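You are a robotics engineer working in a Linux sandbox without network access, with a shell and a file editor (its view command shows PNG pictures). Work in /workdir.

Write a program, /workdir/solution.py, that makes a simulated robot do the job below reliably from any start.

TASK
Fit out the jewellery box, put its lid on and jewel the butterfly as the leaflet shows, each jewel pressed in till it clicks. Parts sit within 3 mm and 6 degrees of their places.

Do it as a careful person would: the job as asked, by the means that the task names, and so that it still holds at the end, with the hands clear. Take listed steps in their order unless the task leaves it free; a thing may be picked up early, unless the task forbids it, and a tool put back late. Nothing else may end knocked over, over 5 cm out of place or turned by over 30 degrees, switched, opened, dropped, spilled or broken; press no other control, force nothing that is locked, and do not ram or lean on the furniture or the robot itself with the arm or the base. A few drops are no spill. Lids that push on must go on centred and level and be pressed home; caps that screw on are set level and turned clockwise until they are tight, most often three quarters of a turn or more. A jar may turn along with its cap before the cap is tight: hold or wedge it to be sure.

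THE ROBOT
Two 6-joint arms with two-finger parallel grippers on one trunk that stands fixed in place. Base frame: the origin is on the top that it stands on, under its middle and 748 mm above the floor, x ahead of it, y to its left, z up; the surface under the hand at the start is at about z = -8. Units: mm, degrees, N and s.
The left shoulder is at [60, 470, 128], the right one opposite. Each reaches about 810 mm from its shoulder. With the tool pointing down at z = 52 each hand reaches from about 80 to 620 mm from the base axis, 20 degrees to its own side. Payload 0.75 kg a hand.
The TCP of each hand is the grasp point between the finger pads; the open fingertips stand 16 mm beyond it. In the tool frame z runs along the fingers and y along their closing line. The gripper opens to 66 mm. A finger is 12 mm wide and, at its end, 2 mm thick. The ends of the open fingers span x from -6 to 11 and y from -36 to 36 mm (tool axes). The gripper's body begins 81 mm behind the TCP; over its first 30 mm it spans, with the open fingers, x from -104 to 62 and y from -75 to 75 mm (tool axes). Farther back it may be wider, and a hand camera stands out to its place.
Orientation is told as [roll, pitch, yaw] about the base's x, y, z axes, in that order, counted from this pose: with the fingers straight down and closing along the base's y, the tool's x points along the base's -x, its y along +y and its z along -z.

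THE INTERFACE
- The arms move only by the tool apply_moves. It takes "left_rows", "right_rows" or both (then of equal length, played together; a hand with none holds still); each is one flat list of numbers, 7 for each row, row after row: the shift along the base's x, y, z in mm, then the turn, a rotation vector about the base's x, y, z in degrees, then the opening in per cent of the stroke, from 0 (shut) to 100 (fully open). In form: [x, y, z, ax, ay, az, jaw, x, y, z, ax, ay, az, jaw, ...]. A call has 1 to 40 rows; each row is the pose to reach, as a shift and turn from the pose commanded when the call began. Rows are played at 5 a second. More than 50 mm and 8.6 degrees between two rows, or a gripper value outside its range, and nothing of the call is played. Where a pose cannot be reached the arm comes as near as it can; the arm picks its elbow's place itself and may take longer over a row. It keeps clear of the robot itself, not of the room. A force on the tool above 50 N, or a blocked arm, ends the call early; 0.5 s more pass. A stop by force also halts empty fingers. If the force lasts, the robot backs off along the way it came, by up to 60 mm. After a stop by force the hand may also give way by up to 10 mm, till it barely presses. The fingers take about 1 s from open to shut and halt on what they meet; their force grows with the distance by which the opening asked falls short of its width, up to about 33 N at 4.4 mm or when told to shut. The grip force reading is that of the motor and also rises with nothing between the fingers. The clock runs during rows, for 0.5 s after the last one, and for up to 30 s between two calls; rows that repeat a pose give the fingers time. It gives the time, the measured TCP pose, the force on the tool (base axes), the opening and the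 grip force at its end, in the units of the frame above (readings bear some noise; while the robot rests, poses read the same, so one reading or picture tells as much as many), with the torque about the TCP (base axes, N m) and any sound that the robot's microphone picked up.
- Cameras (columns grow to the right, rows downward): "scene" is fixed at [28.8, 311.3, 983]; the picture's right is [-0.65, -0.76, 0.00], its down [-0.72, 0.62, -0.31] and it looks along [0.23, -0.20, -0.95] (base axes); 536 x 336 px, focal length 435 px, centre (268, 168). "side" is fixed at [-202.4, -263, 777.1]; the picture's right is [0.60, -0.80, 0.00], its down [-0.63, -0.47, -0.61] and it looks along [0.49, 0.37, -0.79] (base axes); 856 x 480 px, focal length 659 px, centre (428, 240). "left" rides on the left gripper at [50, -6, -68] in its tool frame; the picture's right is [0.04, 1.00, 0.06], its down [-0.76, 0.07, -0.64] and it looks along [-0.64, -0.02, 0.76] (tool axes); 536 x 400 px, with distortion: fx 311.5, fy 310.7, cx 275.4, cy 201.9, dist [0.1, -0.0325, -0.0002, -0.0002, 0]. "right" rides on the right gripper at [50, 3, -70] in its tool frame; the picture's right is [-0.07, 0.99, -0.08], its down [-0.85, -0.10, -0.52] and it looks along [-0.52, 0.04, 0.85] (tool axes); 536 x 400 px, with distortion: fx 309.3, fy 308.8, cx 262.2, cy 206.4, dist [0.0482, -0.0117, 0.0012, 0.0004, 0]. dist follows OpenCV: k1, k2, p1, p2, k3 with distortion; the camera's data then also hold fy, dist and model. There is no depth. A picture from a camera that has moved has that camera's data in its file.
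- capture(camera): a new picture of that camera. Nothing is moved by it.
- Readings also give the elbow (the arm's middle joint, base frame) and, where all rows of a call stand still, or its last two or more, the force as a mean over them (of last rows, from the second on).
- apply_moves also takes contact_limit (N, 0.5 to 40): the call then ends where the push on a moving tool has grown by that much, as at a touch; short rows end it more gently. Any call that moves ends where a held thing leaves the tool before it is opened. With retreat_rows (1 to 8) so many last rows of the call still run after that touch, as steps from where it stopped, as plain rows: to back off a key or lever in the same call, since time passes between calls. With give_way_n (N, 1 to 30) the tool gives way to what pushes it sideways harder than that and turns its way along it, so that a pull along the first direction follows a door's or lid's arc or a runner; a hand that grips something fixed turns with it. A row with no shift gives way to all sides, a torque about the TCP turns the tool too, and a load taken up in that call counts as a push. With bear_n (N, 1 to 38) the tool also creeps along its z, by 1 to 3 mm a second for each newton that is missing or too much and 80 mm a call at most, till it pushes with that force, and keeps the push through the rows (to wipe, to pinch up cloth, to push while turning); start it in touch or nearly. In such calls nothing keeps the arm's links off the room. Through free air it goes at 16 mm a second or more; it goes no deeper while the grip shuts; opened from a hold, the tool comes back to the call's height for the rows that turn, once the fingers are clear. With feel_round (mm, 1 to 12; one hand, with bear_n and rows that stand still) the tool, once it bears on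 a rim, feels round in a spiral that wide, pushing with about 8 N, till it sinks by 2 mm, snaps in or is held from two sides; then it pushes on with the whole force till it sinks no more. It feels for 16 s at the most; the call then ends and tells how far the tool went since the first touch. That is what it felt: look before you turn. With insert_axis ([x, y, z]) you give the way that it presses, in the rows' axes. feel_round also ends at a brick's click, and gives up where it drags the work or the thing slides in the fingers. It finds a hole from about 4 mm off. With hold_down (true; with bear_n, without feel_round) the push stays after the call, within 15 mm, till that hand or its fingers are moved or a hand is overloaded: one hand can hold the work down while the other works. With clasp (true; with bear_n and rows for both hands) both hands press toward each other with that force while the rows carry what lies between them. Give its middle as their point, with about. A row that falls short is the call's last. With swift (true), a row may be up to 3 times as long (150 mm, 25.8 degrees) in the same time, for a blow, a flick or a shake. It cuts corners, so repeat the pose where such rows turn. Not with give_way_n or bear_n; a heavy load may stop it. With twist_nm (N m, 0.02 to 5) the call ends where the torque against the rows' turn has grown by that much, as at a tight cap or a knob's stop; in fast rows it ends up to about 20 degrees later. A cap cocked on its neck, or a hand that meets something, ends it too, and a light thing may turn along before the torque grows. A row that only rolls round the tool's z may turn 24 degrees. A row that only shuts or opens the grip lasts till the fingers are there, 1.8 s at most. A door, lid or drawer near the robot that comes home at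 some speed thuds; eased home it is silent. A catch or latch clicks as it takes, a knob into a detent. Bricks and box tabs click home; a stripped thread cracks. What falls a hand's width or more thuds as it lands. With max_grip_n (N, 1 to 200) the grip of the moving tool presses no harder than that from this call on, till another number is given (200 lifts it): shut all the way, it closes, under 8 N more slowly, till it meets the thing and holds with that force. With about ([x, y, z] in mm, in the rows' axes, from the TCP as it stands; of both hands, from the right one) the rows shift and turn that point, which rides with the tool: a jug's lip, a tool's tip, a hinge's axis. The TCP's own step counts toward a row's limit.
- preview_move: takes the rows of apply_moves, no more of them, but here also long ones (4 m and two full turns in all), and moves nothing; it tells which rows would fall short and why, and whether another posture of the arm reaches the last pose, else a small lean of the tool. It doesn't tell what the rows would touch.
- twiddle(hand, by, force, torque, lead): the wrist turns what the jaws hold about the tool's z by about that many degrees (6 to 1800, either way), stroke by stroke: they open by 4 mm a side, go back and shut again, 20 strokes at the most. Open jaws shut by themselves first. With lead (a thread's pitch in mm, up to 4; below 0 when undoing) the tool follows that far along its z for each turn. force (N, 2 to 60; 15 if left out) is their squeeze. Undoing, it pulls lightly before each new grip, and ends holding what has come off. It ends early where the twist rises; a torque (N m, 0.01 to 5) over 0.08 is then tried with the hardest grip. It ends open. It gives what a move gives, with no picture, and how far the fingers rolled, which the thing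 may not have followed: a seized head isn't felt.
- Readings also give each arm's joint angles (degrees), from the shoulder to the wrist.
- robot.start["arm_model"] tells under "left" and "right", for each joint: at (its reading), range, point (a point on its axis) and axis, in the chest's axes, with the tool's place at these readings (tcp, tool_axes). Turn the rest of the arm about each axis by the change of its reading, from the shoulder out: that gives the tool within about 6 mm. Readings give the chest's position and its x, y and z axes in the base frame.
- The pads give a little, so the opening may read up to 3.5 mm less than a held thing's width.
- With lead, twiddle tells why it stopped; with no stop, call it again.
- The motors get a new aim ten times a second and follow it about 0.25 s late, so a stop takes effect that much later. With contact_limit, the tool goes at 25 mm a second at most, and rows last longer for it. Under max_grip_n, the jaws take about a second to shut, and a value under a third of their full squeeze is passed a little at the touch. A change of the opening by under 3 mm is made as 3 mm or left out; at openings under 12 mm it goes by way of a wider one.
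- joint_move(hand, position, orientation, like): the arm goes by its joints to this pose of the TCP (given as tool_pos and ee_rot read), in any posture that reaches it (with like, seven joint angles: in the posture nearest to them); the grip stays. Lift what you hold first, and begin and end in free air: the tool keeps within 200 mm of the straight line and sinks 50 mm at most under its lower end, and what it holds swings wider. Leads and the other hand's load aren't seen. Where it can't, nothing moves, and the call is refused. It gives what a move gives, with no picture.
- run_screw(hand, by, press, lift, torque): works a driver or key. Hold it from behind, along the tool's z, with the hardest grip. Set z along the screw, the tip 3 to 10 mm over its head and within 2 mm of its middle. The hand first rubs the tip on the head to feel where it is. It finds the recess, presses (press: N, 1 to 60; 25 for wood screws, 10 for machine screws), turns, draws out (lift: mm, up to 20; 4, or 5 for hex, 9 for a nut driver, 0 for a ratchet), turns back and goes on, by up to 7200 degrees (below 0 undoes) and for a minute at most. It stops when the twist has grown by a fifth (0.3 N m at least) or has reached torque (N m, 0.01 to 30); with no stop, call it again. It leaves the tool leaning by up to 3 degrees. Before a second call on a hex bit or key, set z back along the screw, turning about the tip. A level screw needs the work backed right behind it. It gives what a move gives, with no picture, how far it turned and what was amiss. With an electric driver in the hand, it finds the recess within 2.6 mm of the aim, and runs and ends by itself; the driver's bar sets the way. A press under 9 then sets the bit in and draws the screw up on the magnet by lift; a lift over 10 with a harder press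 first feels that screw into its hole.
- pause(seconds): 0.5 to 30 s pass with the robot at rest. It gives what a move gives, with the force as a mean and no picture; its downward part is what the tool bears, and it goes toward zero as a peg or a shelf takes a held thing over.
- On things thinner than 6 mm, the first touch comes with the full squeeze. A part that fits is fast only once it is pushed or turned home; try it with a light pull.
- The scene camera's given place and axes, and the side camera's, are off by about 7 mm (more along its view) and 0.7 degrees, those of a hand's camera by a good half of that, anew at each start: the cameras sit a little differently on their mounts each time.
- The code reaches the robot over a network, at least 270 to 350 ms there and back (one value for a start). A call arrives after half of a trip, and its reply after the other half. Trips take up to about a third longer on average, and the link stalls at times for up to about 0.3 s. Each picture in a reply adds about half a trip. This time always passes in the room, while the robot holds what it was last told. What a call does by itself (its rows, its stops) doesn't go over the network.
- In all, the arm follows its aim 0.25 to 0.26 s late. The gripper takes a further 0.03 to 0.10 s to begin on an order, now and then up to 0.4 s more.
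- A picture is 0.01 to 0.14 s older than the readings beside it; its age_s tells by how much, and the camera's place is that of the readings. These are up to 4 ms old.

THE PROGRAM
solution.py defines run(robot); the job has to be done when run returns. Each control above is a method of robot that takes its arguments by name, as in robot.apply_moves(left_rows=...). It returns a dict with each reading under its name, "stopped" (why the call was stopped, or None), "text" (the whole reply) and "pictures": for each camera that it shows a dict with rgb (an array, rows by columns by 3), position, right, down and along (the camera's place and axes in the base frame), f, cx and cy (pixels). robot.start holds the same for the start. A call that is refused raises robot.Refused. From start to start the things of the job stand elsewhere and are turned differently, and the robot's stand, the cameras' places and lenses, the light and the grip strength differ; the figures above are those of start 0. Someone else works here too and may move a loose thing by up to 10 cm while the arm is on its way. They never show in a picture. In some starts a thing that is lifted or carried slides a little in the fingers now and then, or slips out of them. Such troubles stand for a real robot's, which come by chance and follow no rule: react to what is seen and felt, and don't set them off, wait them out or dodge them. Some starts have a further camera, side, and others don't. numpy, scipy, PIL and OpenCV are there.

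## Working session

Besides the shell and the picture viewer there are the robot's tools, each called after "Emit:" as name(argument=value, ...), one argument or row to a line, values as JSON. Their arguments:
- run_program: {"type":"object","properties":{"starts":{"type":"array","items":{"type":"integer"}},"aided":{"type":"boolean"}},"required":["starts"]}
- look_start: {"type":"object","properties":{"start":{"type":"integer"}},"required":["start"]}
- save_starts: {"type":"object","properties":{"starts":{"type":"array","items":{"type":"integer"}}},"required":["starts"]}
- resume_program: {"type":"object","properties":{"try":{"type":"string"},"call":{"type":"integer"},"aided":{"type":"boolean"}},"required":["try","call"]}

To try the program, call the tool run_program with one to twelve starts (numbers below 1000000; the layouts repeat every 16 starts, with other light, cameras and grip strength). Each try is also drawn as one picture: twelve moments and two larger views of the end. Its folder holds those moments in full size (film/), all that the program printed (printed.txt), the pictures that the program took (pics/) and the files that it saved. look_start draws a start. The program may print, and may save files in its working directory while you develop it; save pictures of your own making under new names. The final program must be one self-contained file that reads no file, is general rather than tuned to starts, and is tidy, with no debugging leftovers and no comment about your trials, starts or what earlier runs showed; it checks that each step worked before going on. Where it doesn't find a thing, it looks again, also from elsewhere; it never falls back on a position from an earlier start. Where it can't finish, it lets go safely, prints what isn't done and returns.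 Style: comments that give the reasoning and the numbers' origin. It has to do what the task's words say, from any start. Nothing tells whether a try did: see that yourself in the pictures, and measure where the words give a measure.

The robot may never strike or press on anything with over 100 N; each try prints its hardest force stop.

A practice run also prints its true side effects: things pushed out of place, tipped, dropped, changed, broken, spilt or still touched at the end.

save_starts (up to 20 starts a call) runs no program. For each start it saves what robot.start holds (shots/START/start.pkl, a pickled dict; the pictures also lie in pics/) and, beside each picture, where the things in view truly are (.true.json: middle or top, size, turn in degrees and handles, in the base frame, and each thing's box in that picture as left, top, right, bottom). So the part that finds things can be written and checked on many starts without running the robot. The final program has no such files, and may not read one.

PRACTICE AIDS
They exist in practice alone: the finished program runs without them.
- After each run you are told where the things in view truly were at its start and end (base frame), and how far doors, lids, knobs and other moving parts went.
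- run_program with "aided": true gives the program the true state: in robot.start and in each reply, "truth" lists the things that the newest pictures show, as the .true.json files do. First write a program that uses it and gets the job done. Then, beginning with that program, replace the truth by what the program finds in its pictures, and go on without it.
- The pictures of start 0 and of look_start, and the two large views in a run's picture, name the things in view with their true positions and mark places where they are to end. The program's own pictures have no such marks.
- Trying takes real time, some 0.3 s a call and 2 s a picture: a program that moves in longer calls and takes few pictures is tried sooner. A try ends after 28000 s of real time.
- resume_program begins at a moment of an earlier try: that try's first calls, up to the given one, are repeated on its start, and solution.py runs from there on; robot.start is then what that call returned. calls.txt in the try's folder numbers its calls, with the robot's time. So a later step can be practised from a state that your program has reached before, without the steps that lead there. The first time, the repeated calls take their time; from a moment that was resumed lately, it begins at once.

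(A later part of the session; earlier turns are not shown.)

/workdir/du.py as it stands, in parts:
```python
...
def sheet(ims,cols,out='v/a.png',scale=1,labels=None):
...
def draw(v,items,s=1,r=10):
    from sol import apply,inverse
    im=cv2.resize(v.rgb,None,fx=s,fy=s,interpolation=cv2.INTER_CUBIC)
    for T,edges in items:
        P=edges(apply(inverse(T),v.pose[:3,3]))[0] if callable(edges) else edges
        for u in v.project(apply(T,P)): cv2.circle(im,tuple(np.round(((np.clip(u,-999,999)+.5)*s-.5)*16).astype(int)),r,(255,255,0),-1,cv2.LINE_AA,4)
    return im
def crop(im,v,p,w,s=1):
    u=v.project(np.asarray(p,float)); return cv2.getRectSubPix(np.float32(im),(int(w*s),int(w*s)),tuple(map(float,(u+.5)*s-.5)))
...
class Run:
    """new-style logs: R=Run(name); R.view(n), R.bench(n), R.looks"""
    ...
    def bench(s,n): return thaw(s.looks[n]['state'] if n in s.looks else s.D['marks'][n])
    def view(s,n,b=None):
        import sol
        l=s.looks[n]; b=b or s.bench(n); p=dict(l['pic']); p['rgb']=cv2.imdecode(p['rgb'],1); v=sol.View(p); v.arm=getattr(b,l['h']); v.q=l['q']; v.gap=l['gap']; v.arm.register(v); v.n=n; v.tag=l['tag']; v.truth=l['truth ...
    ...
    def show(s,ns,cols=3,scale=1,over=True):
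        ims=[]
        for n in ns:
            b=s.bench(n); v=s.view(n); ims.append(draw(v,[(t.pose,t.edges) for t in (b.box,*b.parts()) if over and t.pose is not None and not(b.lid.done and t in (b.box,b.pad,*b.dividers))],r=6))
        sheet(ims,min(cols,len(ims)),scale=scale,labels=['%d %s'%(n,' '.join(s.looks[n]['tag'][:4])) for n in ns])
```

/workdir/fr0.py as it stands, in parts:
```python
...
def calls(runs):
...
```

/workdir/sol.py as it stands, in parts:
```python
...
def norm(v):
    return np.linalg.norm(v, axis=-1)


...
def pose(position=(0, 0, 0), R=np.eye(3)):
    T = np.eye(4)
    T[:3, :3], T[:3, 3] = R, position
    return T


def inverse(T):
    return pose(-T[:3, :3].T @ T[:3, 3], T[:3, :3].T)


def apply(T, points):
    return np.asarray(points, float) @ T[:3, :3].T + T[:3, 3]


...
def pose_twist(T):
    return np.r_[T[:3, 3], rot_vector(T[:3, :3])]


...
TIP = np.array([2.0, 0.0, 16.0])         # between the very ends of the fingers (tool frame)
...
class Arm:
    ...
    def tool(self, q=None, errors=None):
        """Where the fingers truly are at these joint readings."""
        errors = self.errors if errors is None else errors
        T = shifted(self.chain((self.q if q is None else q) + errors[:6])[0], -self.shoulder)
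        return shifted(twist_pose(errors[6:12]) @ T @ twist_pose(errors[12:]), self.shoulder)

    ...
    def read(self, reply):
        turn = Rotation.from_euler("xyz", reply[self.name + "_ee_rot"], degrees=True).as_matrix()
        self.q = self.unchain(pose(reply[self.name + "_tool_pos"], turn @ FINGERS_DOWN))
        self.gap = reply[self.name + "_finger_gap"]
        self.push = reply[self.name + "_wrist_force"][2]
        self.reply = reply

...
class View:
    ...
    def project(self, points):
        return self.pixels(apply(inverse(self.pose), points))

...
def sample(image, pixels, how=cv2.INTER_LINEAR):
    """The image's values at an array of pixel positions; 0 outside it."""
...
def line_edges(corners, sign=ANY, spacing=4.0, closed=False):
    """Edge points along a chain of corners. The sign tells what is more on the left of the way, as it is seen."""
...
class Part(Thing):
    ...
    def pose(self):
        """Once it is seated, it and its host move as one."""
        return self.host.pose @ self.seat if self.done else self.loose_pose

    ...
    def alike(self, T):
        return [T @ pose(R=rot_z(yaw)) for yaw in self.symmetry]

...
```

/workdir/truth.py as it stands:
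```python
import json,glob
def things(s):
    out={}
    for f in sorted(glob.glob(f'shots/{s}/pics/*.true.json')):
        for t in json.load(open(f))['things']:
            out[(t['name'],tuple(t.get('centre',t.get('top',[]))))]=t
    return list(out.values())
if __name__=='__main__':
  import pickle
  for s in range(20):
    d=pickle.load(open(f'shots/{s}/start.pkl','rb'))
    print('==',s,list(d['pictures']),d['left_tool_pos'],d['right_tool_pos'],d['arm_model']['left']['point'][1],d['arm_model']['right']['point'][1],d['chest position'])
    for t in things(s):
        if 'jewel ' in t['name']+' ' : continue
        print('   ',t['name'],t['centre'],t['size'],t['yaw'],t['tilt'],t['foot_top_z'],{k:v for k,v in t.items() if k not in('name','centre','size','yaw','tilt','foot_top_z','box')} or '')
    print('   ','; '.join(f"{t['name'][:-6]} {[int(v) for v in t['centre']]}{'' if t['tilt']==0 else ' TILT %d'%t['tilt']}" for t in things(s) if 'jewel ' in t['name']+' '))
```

```bash
cd /workdir && cat > traj.py <<'E'
from du import *; from sol import *; import sys
np.set_printoptions(precision=1)
R=Run(sys.argv[1]); a,z=map(int,sys.argv[2:4]); b=None
for n in range(a,z+1):
    l=R.calls[n]
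    if l['kind']=='look':
        b=R.bench(n); arm=b.working; p=arm.load or getattr(b,'pad'); t=[t for t in l['truth'] or [] if p.name in t['name'] or 'box' in t['name']]
        print(n,'look',[(x['centre'],x['yaw'],x['tilt']) for x in t][:2]); continue
    if b is None: continue
    arm.read(l['r']); T=arm.tool()
    if arm.load:
        p.pose=T@arm.hold; S=p.host.pose@p.seat; S=min(p.alike(S),key=lambda S:norm(pose_twist(inverse(S)@p.pose)[3:])); o=pose_twist(inverse(S)@p.pose); F=np.array(l['r'][arm.name+'_wrist_force'])@S[:3,:3]
    else: o=apply(T,TIP); F=np.array(l['r'][arm.name+'_wrist_force'])
    print(n,l['tag'][0][:3],l['tag'][1][:4],o,'F',F,'rows',len(l['args'].get(arm.name+'_rows',[]))//7)
E
python3 traj.py 017_start32 143 200; python3 -c "
from truth import things
for t in things(0)[:6]: print(t['name'],t['size'])"
```

```text
143 look [([338.0, 182.0, 17.0], -143.0, 0), ([341.0, 184.0, 66.0], -143.0, 1)]
144 gli seat [-0.3  0.6 43.9 -0.1 -0.1  0.1] F [0.1 1.1 5.7] rows 5
145 set seat [ 0.1  0.2 42.9 -0.1  0.  -0.2] F [0.3 1.5 4.5] rows 9
146 gli lowe [ 0.3 -0.  40.1 -0.   0.  -0.2] F [0.5 0.9 4.4] rows 4
147 gli lowe [ 1.1  0.  37.9  0.1 -0.1 -0.1] F [1.4 2.5 7.1] rows 4
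148 gli lowe [ 1.4 -0.  36.1  0.2 -0.1 -0.1] F [1.2 1.5 6.9] rows 4
149 gli lowe [ 2.4 -0.2 33.5 -0.2 -0.1 -0.3] F [ 0.8 -3.9  4.3] rows 4
150 gli lowe [ 2.4  0.5 31.5  0.1 -0.2 -0.1] F [0.8 0.7 6.6] rows 4
151 gli lowe [ 3.2  0.2 28.7  0.1 -0.1 -0.1] F [0.5 0.6 7.5] rows 4
152 gli lowe [ 3.4 -0.1 25.6  0.1 -0.4 -0.1] F [1.6 1.3 4.9] rows 4
153 gli lowe [ 3.3  0.  24.3 -0.1 -0.4 -0.1] F [ 1.2 -1.   8.8] rows 4
154 gli lowe [ 3.3  0.2 24.3 -0.  -0.3 -0.1] F [ 1.1 -1.2 10.9] rows 4
155 gli trav [ 0.2 -0.1 47.8 -0.1 -0.3  0.1] F [ 0.6  1.6 -7.8] rows 8
156 look [([338.0, 187.0, 17.0], -143.0, 0), ([340.0, 184.0, 65.0], -143.0, 5)]
157 gli seat [ 0.9 -0.2 41.9  0.1 -4.8  0. ] F [0.2 1.1 5.6] rows 6
158 set seat [ 1.4 -0.3 42.9  0.1 -4.9  0. ] F [1.  0.3 3.2] rows 9
159 set seat [ 0.3 -0.3 43.1  0.2 -5.   0.1] F [0.6 0.7 4.9] rows 9
160 gli lowe [ 0.4 -0.2 38.8  0.1 -5.   0.1] F [0.  2.9 5.4] rows 4
161 gli lowe [ 0.5 -0.2 36.9  0.2 -5.   0. ] F [-0.   1.8  3.8] rows 4
162 gli lowe [ 0.  -0.2 33.6 -0.  -5.2  0.3] F [0.7 2.1 3.7] rows 4
163 gli lowe [-0.7  0.  30.7 -0.1 -5.   0.2] F [0.4 0.4 4.5] rows 4
164 gli lowe [-0.5 -0.2 27.2 -0.2 -5.   0.1] F [0.6 1.2 4.2] rows 4
165 gli lowe [-0.7  0.5 25.1 -0.  -4.9  0. ] F [0.3 0.7 7.6] rows 4
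166 gli lowe [-0.7  0.9 24.9  0.2 -4.9 -0.1] F [ 0.7  3.  13.5] rows 4
167 gli trav [-0.5 -0.3 48.5 -0.  -5.2  0.3] F [ 0.4 -0.2 -5.8] rows 8
168 look [([338.0, 187.0, 17.0], -143.0, 0), ([341.0, 184.0, 65.0], -143.0, 1)]
169 gli seat [-1.   0.7 42.1 -0.2  0.1  0. ] F [ 0.6 -1.6  4.2] rows 5
170 set seat [-0.3 -0.5 43.4  0.   0.2 -0.1] F [ 0.4 -0.3  4.2] rows 9
171 set seat [-1.2 -1.  41.7  0.  -0.   0.3] F [ 0.2 -0.   4.6] rows 9
172 set seat [-0.3  0.7 42.9  0.1  0.4 -0.1] F [0.5 1.  4.1] rows 9
173 set seat [-0.9  0.1 43.3  0.1  0.2  0.3] F [-0.7  0.7  4.9] rows 9
174 gli lowe [-0.9 -0.4 40.2  0.   0.2  0.2] F [0.3 0.6 4.9] rows 4
175 gli lowe [-1.   0.4 38.   0.1  0.1  0.3] F [1.2 1.2 5.1] rows 4
176 gli lowe [-0.6  0.4 35.9  0.2  0.1  0.4] F [ 1.7 -0.4  7.1] rows 4
177 gli lowe [-0.2  0.8 33.3  0.1  0.1  0.4] F [ 0.6 -2.5  6.2] rows 4
178 gli lowe [ 0.1  0.6 31.6  0.2 -0.   0.5] F [2.1 1.6 6.5] rows 4
179 gli lowe [ 0.3  0.7 29.3  0.1 -0.   0.2] F [1.6 1.  6.3] rows 4
180 gli lowe [ 0.2  1.2 28.8  0.3  0.2 -0. ] F [ 1.1 -0.9  8.9] rows 4
181 gli trav [-1.8 -0.5 47.9  0.2  0.3  0.3] F [-0.1  2.8 -7. ] rows 8
182 look [([338.0, 187.0, 17.0], -143.0, 0), ([342.0, 185.0, 65.0], -143.0, 3)]
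183 gli seat [-0.7 -2.5 43.2  0.2 -2.4  0.1] F [ 0.6  8.9 -1.9] rows 5
184 set seat [-0.7 -3.1 42.1  0.2 -2.8 -0. ] F [-0.1  1.5  5.3] rows 9
185 gli lowe [-0.5 -3.8 39.2  0.2 -2.8 -0. ] F [-0.9  1.4  5. ] rows 4
186 gli lowe [-0.6 -3.8 36.  -0.2 -2.8 -0. ] F [ 0.5 -3.6  2.3] rows 4
187 gli lowe [-0.7 -3.7 32.7  0.2 -2.8  0.1] F [-0.5  0.9  4. ] rows 4
188 gli lowe [ 0.  -3.4 29.2  0.2 -2.8 -0. ] F [-0.3  1.1  4.8] rows 4
189 gli lowe [ 0.3 -3.3 25.2  0.2 -2.8 -0. ] F [0.1 1.4 4.2] rows 4
190 gli lowe [-0.1 -3.3 21.4  0.2 -2.8 -0.1] F [-1.   0.8  4.4] rows 4
191 gli lowe [-0.  -3.2 16.8 -0.  -2.8  0.1] F [-1.  -0.7  5.1] rows 4
192 gli lowe [ 0.2 -3.4 13.6  0.2 -2.8  0. ] F [-1.5  1.   3.9] rows 4
193 gli lowe [ 0.1 -3.5 10.3  0.1 -2.8 -0.1] F [0.3 0.9 4. ] rows 4
194 gli lowe [ 0.2 -3.4  6.5  0.1 -2.8 -0.1] F [0.6 1.7 5.2] rows 4
195 gli lowe [ 0.3 -4.5  2.8  0.1 -2.8 -0.1] F [ 0.4 -0.3  4.8] rows 4
196 gli lowe [ 0.5 -4.5 -0.7 -0.2 -2.8 -0.1] F [-0.  -6.1  3.5] rows 4
197 gli lowe [ 0.2 -3.6 -1.2  0.2 -2.8  0. ] F [-0.5  1.8 11.6] rows 4
198 bea pres [ 0.1 -3.6 -1.2  0.2 -2.7  0. ] F [-0.   1.9 11.3] rows 3
199 bea pres [ 0.1 -3.6 -1.2  0.2 -2.7  0. ] F [ 0.2  4.  14.6] rows 3
200 bea pres [ 0.  -3.5 -1.2  0.2 -2.7  0. ] F [ 0.3  4.8 22.2] rows 3
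walnut jewellery box [180.0, 130.0, 50.0]
butterfly lid [180.0, 130.0, 37.0]
long divider [161.0, 4.0, 28.0]
short divider [111.0, 4.0, 28.0]
short divider [111.0, 4.0, 28.0]
purple ring pad [45.0, 50.0, 31.0]
```

```bash
cd /workdir && python3 -c "
from du import *
R=Run('017_start32'); R.show([130,138,143,156,206,208])"
```

```text
(no output)
```

View /workdir/v/a.png

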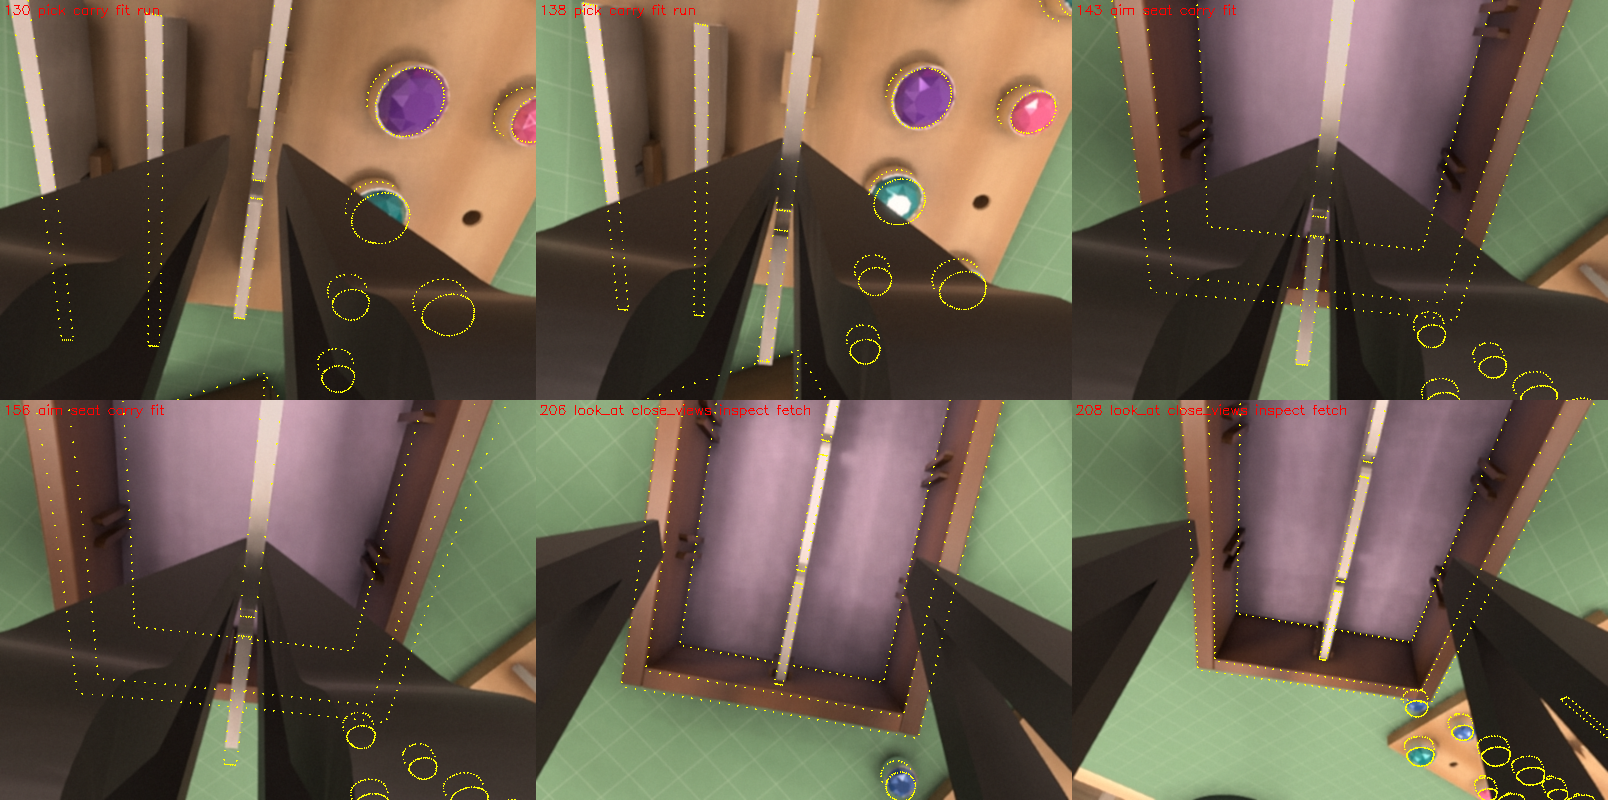

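```bash
cd /workdir && cat > /tmp/a.py <<'E'
import sys; sys.path.insert(0,'/workdir')
from du import *; from sol import *
R=Run('017_start32'); ims=[];L=[]
for n,m in ((141,141),(143,143),(206,212),(208,212),(222,222),(224,224)):
    b=R.bench(m); v=R.view(n); B=b.box.pose
    P=np.vstack([line_edges([(x+d,y,9),(x+d,y,50)],spacing=2)[0] for x in (-28.7,28.7) for y in (-56,56) for d in (0,)])
    im=draw(v,[(B,P),(B,b.box.edges)],3,12)
    sx=np.sign(apply(inverse(B),v.pose[:3,3])[0])
    for p in ((-sx*28.7,-54,35),(-sx*28.7,54,35),(-sx*85,0,48)): ims.append(crop(im,v,apply(B,p),80,3)*1.7); L.append(n)
sheet(ims,6,labels=L)
E
python3 /tmp/a.py
```

```text
(no output)
```

View /workdir/v/a.png

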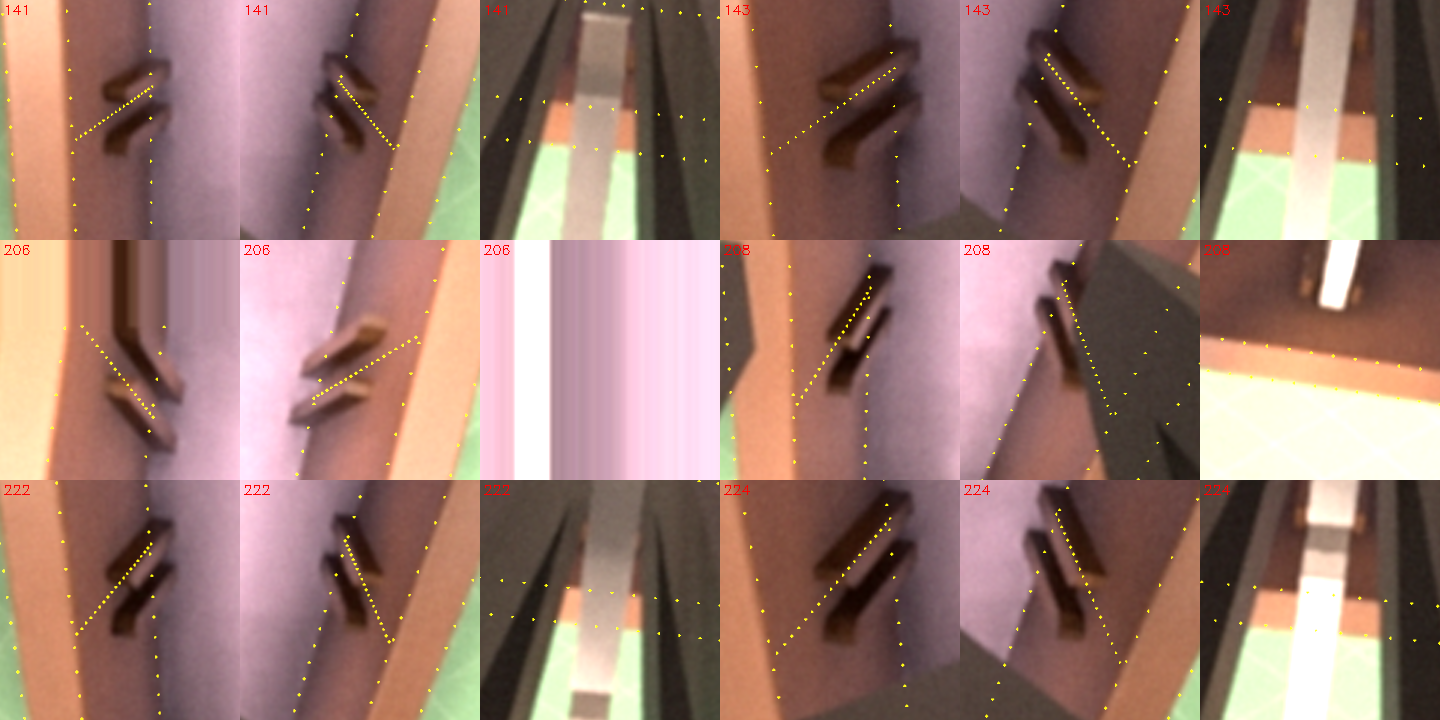

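```bash
cd /workdir && cat > /tmp/a.py <<'E'
import sys; sys.path.insert(0,'/workdir')
from du import *; from sol import *
R=Run('017_start32'); ims=[];L=[]
for n in (121,123,128,130,138,141,143,212,214,220,222,224):
    b=R.bench(n); v=R.view(n); d=b.dividers[0]
    P=np.stack(np.broadcast_arrays(np.arange(-90,90,.125)[None],np.arange(-4,4,.125)[:,None],14.),-1)
    im=np.ascontiguousarray(sample(v.rgb,v.project(apply(d.pose,P)),cv2.INTER_CUBIC)*1.2)
    for x in (-80.5,-31.7,-25.7,25.7,31.7,80.5): cv2.line(im,(int((x+90)*8),0),(int((x+90)*8),22),(255,255,0),1)
    ims.append(im); L.append('%d eye %s'%(n,apply(inverse(d.pose),v.pose[:3,3]).round()))
sheet(ims,1,labels=L)
E
python3 /tmp/a.py
```

```text
(no output)
```

View /workdir/v/a.png

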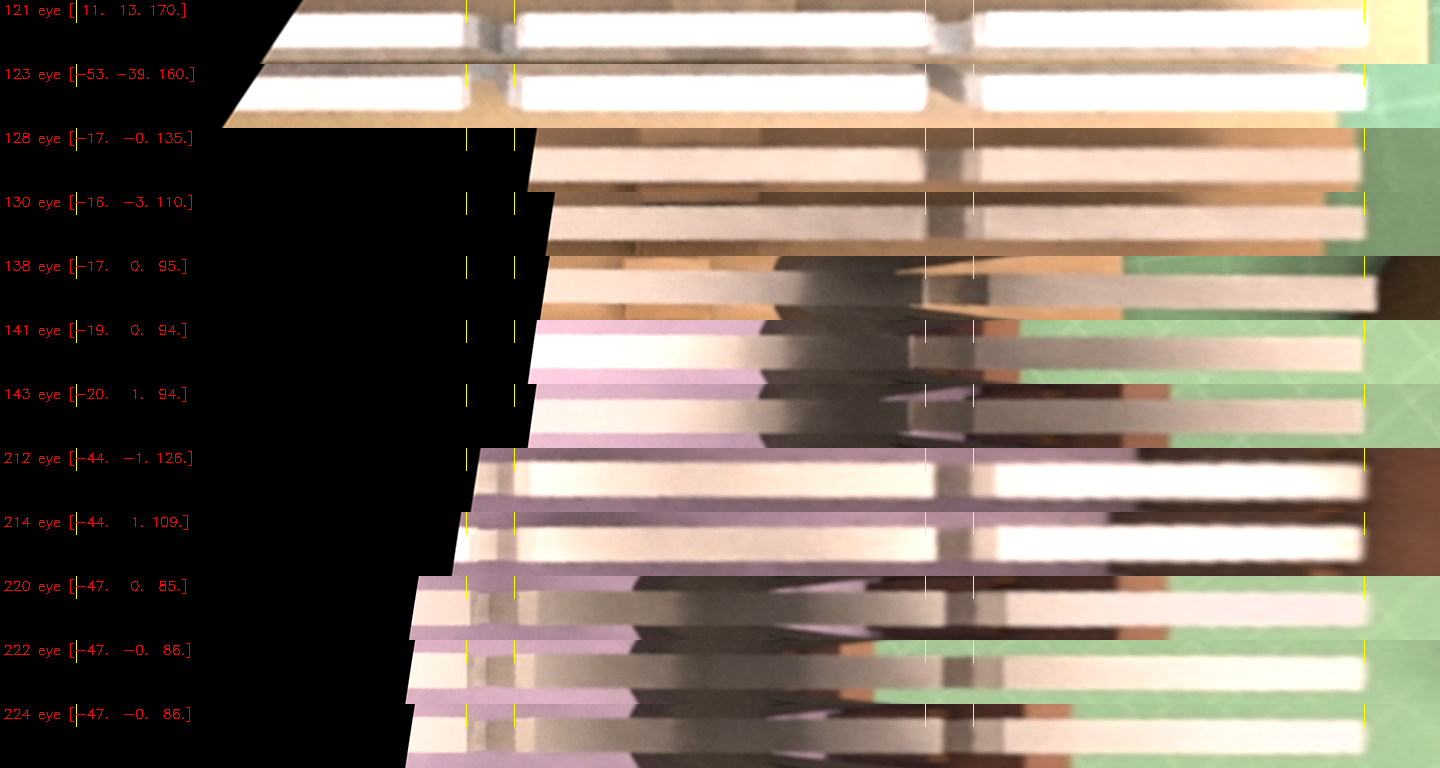

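```bash
cd /workdir && python3 traj.py 017_start39 619 643 | tail -14; grep -e pad runs/017_start43/notes.txt | head -7 | cut -c1-170; grep -e pad -e plan -e lower runs/017_start40/notes.txt | sed -n '/===== 3/,$p' | cut -c1-170 | head -50
```

```text
630 gli lowe [-0.2 -1.8 23.1  0.  -0.   0.1] F [-1.9 -0.5  4.2] rows 4
631 gli lowe [-0.4 -2.3 19.8 -0.  -0.1  0.1] F [-1.3 -1.7  5. ] rows 4
632 gli lowe [-0.8 -3.  16.8 -0.1  0.   0.2] F [-0.5 -1.4  5.2] rows 4
633 gli lowe [-0.5 -2.3 13.8 -0.1  0.   0.2] F [-1.7 -1.7  4.9] rows 4
634 gli lowe [-0.  -2.1 10.8 -0.  -0.1  0.1] F [-2.  -2.2  5.7] rows 4
635 gli lowe [ 0.2 -2.2  9.7 -0.  -0.1  0.1] F [-1.5 -2.5  4.6] rows 3
636 bea let_ [ 1.6 -2.6  9.3 -0.1 -0.4  0.2] F [ 1.  -0.8 -1.5] rows 3
637 jaw let_ [-0.5 -2.   9.3 -0.3 -0.2 -0.2] F [-3.  -2.1 -0.6] rows 2
638 gli let_ [ 0.1 -2.7 80.1 -0.4 -0.1  0. ] F [-1.8 -1.2 -7.5] rows 13
639 jaw look [ 0.  -2.9 80.4 -0.4 -0.1  0.2] F [-0.3  0.7 -6.3] rows 2
640 swi trav [ -0.9   3.8  70.8 -33.5  -0.1  -1.2] F [-1.8 -1.6  5.9] rows 10
641 look [([318.0, 224.0, 20.0], 90.0, 0), ([349.0, 223.0, 20.0], -89.0, 0)]
642 swi trav [349.7 229.3  87. ] F [ 1.2 -1.1  5.2] rows 10
643 look [([318.0, 224.0, 20.0], 90.0, 0), ([349.0, 223.0, 20.0], -89.0, 0)]
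118 313s inspect right True ['ring pad'] [ 371.5 -123.8   25.3] y-13 t1 TRUE purple ri [ 370 -126   25] y166 t0 
339 770s ===== 3 ring pad
344 784s inspect right True ['ring pad'] [ 371.9 -123.9   25.4] y-13 t1 TRUE purple ri [ 370 -126   25] y166 t0 
349 802s track ring pad 3 True 0.83/106 [ 0.3 -0.   0.7 -0.   0.   0.2]
351 805s track ring pad 1 True 0.86/102 [ 0.   0.1  0.2 -0.  -0.  -0. ]
370 851s inspect left True ['ring pad'] [138.2 -39.5  14.5] y90 t1 TRUE purple ri [139 -38  14] y-91 t0 
374 861s track ring pad 3 True 0.90/114 [-0.2  0.5  0.6 -0.   0.   0.1]
571 1217s ===== 3 ring pad
576 1233s inspect right True ['ring pad'] [ 393.1 -162.6   20.3] y171 t1 TRUE purple ri [ 396 -164   18] y-9 t0 
576 1233s plan right lean 0 at [0.  0.  2.5] cost 0.31 open 55.00 VIA TABLE 0.2s
580 1242s track ring pad 3 True 0.88/115 [ 0.3 -0.1 -0.2  0.  -0.   0.2]
582 1246s track ring pad 1 True 0.97/116 [ 0.  -0.1  0.2 -0.  -0.   0.1]
593 1272s lower from [0.5 0.9 6.4] to [1.  1.1 2.7] push 7.60
601 1295s inspect left True ['ring pad'] [129.2 -48.7   8.9] y-150 t1 TRUE purple ri [132 -49   7] y-150 t0 
601 1295s plan left lean 0 at [0.  0.  2.5] cost 0.41 open 55.00 direct 0.1s
605 1307s track ring pad 3 True 0.88/115 [ 0.3  0.   0.3 -0.   0.   0. ]
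607 1310s track ring pad 1 True 0.92/105 [-0.1 -0.   0.1 -0.   0.   0. ]
629 1352s lower from [-0.4  0.2 43.4] to [ 0.4 -0.9  9.3] push 3.50
637 1370s inspect left True ['ring pad'] [314.  143.5  18.5] y96 t6 TRUE purple ri [319 142  17] y-84 t0 off [ 0.8  2.6  2.3  2.7 -5.4  0.1]
637 1370s plan left lean 0 at [0.  0.  2.5] cost 72.43 open 55.00 direct 0.2s
642 1389s track ring pad 3 FAILED 0.51/66 [ 0.6  0.7 -0.6 -0.1 -0.  -0.8]
642 1389s TROUBLE the ring pad is no longer where it was
648 1402s inspect left FAILED ['ring pad'] [314.  143.5  18.5] y96 t6 TRUE purple ri [319 142  17] y-84 t0 off [ 0.8  2.6  2.3  2.7 -5.4  0.1]
671 1461s inspect left True ['ring pad'] [315.  146.9  26.4] y108 t69 TRUE purple ri [319 142  17] y-84 t0 off [ 4.   1.4 10.3  0.1 69.3  5.8]
675 1470s inspect left True ['ring pad'] [314.8 138.4   7.1] y-84 t163 TRUE purple ri [319 142  17] y-84 t0 off [  -4.9    2.1   -8.8    0.6 -163.     2.4]
675 1470s TROUBLE no hand can get at the ring pad
680 1479s inspect left True ['ring pad'] [317.3 142.4  18.4] y-84 t12 TRUE purple ri [319 142  17] y-84 t0 off [-0.   0.9  2.3 11.1  5.7  0.4]
680 1479s plan left lean 10 at [0.  0.5 2.7] cost 140.71 open 55.00 direct 0.2s
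684 1492s track ring pad 3 FAILED 0.53/70 [ 0.9  2.2 -0.6 -0.1  0.2 -1.2]
684 1492s TROUBLE the ring pad is no longer where it was
690 1506s inspect left FAILED ['ring pad'] [317.3 142.4  18.4] y96 t12 TRUE purple ri [319 142  17] y-84 t0 off [  0.   -0.9   2.3 -11.1  -5.7   0.4]
712 1563s inspect left FAILED ['ring pad'] [313.2 138.   39.6] y0 t0 TRUE purple ri [319 142  17] y-84 t0 off [ 4.  -3.6 23.5  0.   0.  84.5]
717 1576s inspect right FAILED ['ring pad'] [ 244.8 -198.    19.3] y0 t0 TRUE purple ri [319 142  17] y-84 t0 
721 1585s inspect right FAILED ['ring pad'] [ 277.9 -107.5   19.3] y0 t0 TRUE purple ri [319 142  17] y-84 t0 
772 1689s inspect left True ['ring pad'] [315.2 143.9  15.7] y-83 t5 TRUE purple ri [319 142  17] y-84 t0 off [-0.8 -1.5 -0.3 -0.7  5.2  1.5]
776 1699s inspect left FAILED ['ring pad'] [315.2 143.9  15.7] y-83 t5 TRUE purple ri [319 142  17] y-84 t0 off [-0.8 -1.5 -0.3 -0.7  5.2  1.5]
776 1699s TROUBLE the ring pad is nowhere to be seen
799 1755s inspect left True ['ring pad'] [315.6 144.4  14.5] y96 t9 TRUE purple ri [319 142  17] y-84 t0 off [ 1.5  1.  -1.4 -0.8 -8.8  0.6]
803 1764s inspect left FAILED ['ring pad'] [315.6 144.4  14.5] y96 t9 TRUE purple ri [319 142  17] y-84 t0 off [ 1.5  1.  -1.4 -0.8 -8.8  0.6]
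853 1866s inspect left True ['ring pad'] [315.  143.7  15.9] y-83 t6 TRUE purple ri [319 142  17] y-84 t0 off [-0.7 -1.6  0.  -3.3  4.7  1.8]
857 1876s inspect left True ['ring pad'] [314.4 140.9   8. ] y96 t173 TRUE purple ri [319 142  17] y-84 t0 off [  1.9  -2.1  -7.6  -0.7 173.6  -3.1]
857 1876s plan left lean -150 at [-0.  -2.4 -4.2] cost 117.29 open 55.00 VIA TABLE 0.2s
861 1889s track ring pad 3 True 0.75/57 [ 1.1 -0.6  1.   0.   0.   0.3]
863 1892s track ring pad 1 True 0.80/61 [-0.3  0.4  0.1 -0.  -0.  -0.1]
870 1911s TROUBLE the fingers met something on their way to the ring pad
876 1922s inspect left True ['ring pad'] [313.5 149.1   8.6] y96 t170 TRUE purple ri [318 145  17] y-85 t0 off [  -5.5   -2.2   -7.2   -0.3 -170.4   -4.2]
876 1922s plan left lean 140 at [ 0.   4.6 -5.5] cost 110.70 open 55.00 VIA TABLE 0.2s
880 1932s track ring pad 3 FAILED 0.27/23 [-1.6  2.  -0.9 -0.  -0.   0.1]
880 1932s TROUBLE the ring pad is no longer where it was
```

```bash
cd /workdir && grep -a -e pad -e check_hold runs/017_start43/notes.txt | sed -n '/===== 3/,$p'| cut -c1-170 | sed -n 5,16p; python3 -c "
from du import *
ims=[];L=[]
for r,ns in (('017_start43',(376,)),('017_start40',(590,617,619,635,637,642)),('017_start39',(619,641,643))):
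    R=Run(r)
    for n in ns:
        n=min(R.looks,key=lambda k:abs(k-n)); b=R.bench(n); v=R.view(n); ims.append(draw(v,[(b.pad.pose,b.pad.edges),(b.box.pose,b.box.edges)],r=4)); L.append('%s %d'%(r,n)); print(n,[t['centre'] for t in v.truth if 'box' in t['name']],end=' ')
sheet(ims[:9],3,labels=L)"
```

```text
357 818s check_hold gap 32.40 0.52/46 [ 0.   0.4 -1.1 -1.8 -0.   0. ] slid [-0.5 -0.  -0.2] [ 0.   1.6 -0. ] TRUE purple ri [ 369 -126   57] y166 t0
359 824s check_hold gap 32.40 0.53/46 [ 0.   0.  -0.1 -0.2 -0.1 -0.1] slid [-0.6 -0.  -0.1] [0.1 1.8 0. ] TRUE purple ri [138 -40  37] y-91 t1
370 851s inspect left True ['ring pad'] [138.2 -39.5  14.5] y90 t1 TRUE purple ri [139 -38  14] y-91 t0 
374 861s track ring pad 3 True 0.90/114 [-0.2  0.5  0.6 -0.   0.   0.1]
376 864s track ring pad 1 True 0.97/112 [ 0.3  0.1  0.5 -0.   0.   0. ]
382 876s check_hold gap 32.40 0.49/44 [-0.   0.3 -0.1 -1.1 -0.   0.1] slid [-0.5  0.   0.7] [ 0. -0.  0.] TRUE purple ri [139 -38  46] y-91 t1
384 882s check_hold gap 32.40 0.44/40 [ 0.   0.2 -0.3 -2.1 -0.   0.1] slid [-0.5  0.   0.7] [ 0. -0.  0.] TRUE purple ri [344 165 109] y164 t0
386 885s check_hold gap 32.40 0.41/37 [ 0.  -0.  -0.  -2.4 -0.   0.1] slid [-0.5  0.   0.7] [ 0. -0.  0.] TRUE purple ri [344 165  72] y164 t0
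408 925s inspect left True ['ring pad'] [342.6 164.6  24.8] y164 t3 TRUE purple ri [344 163  24] y163 t0 off [-2.1  1.9  3.2  2.9 -0.9 -1.3]
413 944s track ring pad 3 FAILED 0.56/74 [-0.1 -0.2  0.1 -0.  -0.   0.1]
413 944s TROUBLE the ring pad is no longer where it was
419 956s inspect left True ['ring pad'] [343.3 165.2  23.4] y163 t7 TRUE purple ri [344 163  24] y163 t0 off [-1.9  1.3  1.7  1.9  6.4 -1.9]
376 [[351.0, 193.0, 23.0]] 590 [[292.0, 139.0, 16.0]] 617 [[292.0, 139.0, 16.0]] 617 [[292.0, 139.0, 16.0]] 635 [[292.0, 140.0, 16.0]] 637 [[292.0, 140.0, 16.0]] 642 [[292.0, 140.0, 16.0]] 619 [[297.0, 223.0, 20.0]] 641 [[318.0, 224.0, 20.0]] 643 [[318.0, 224.0, 20.0]] 
```

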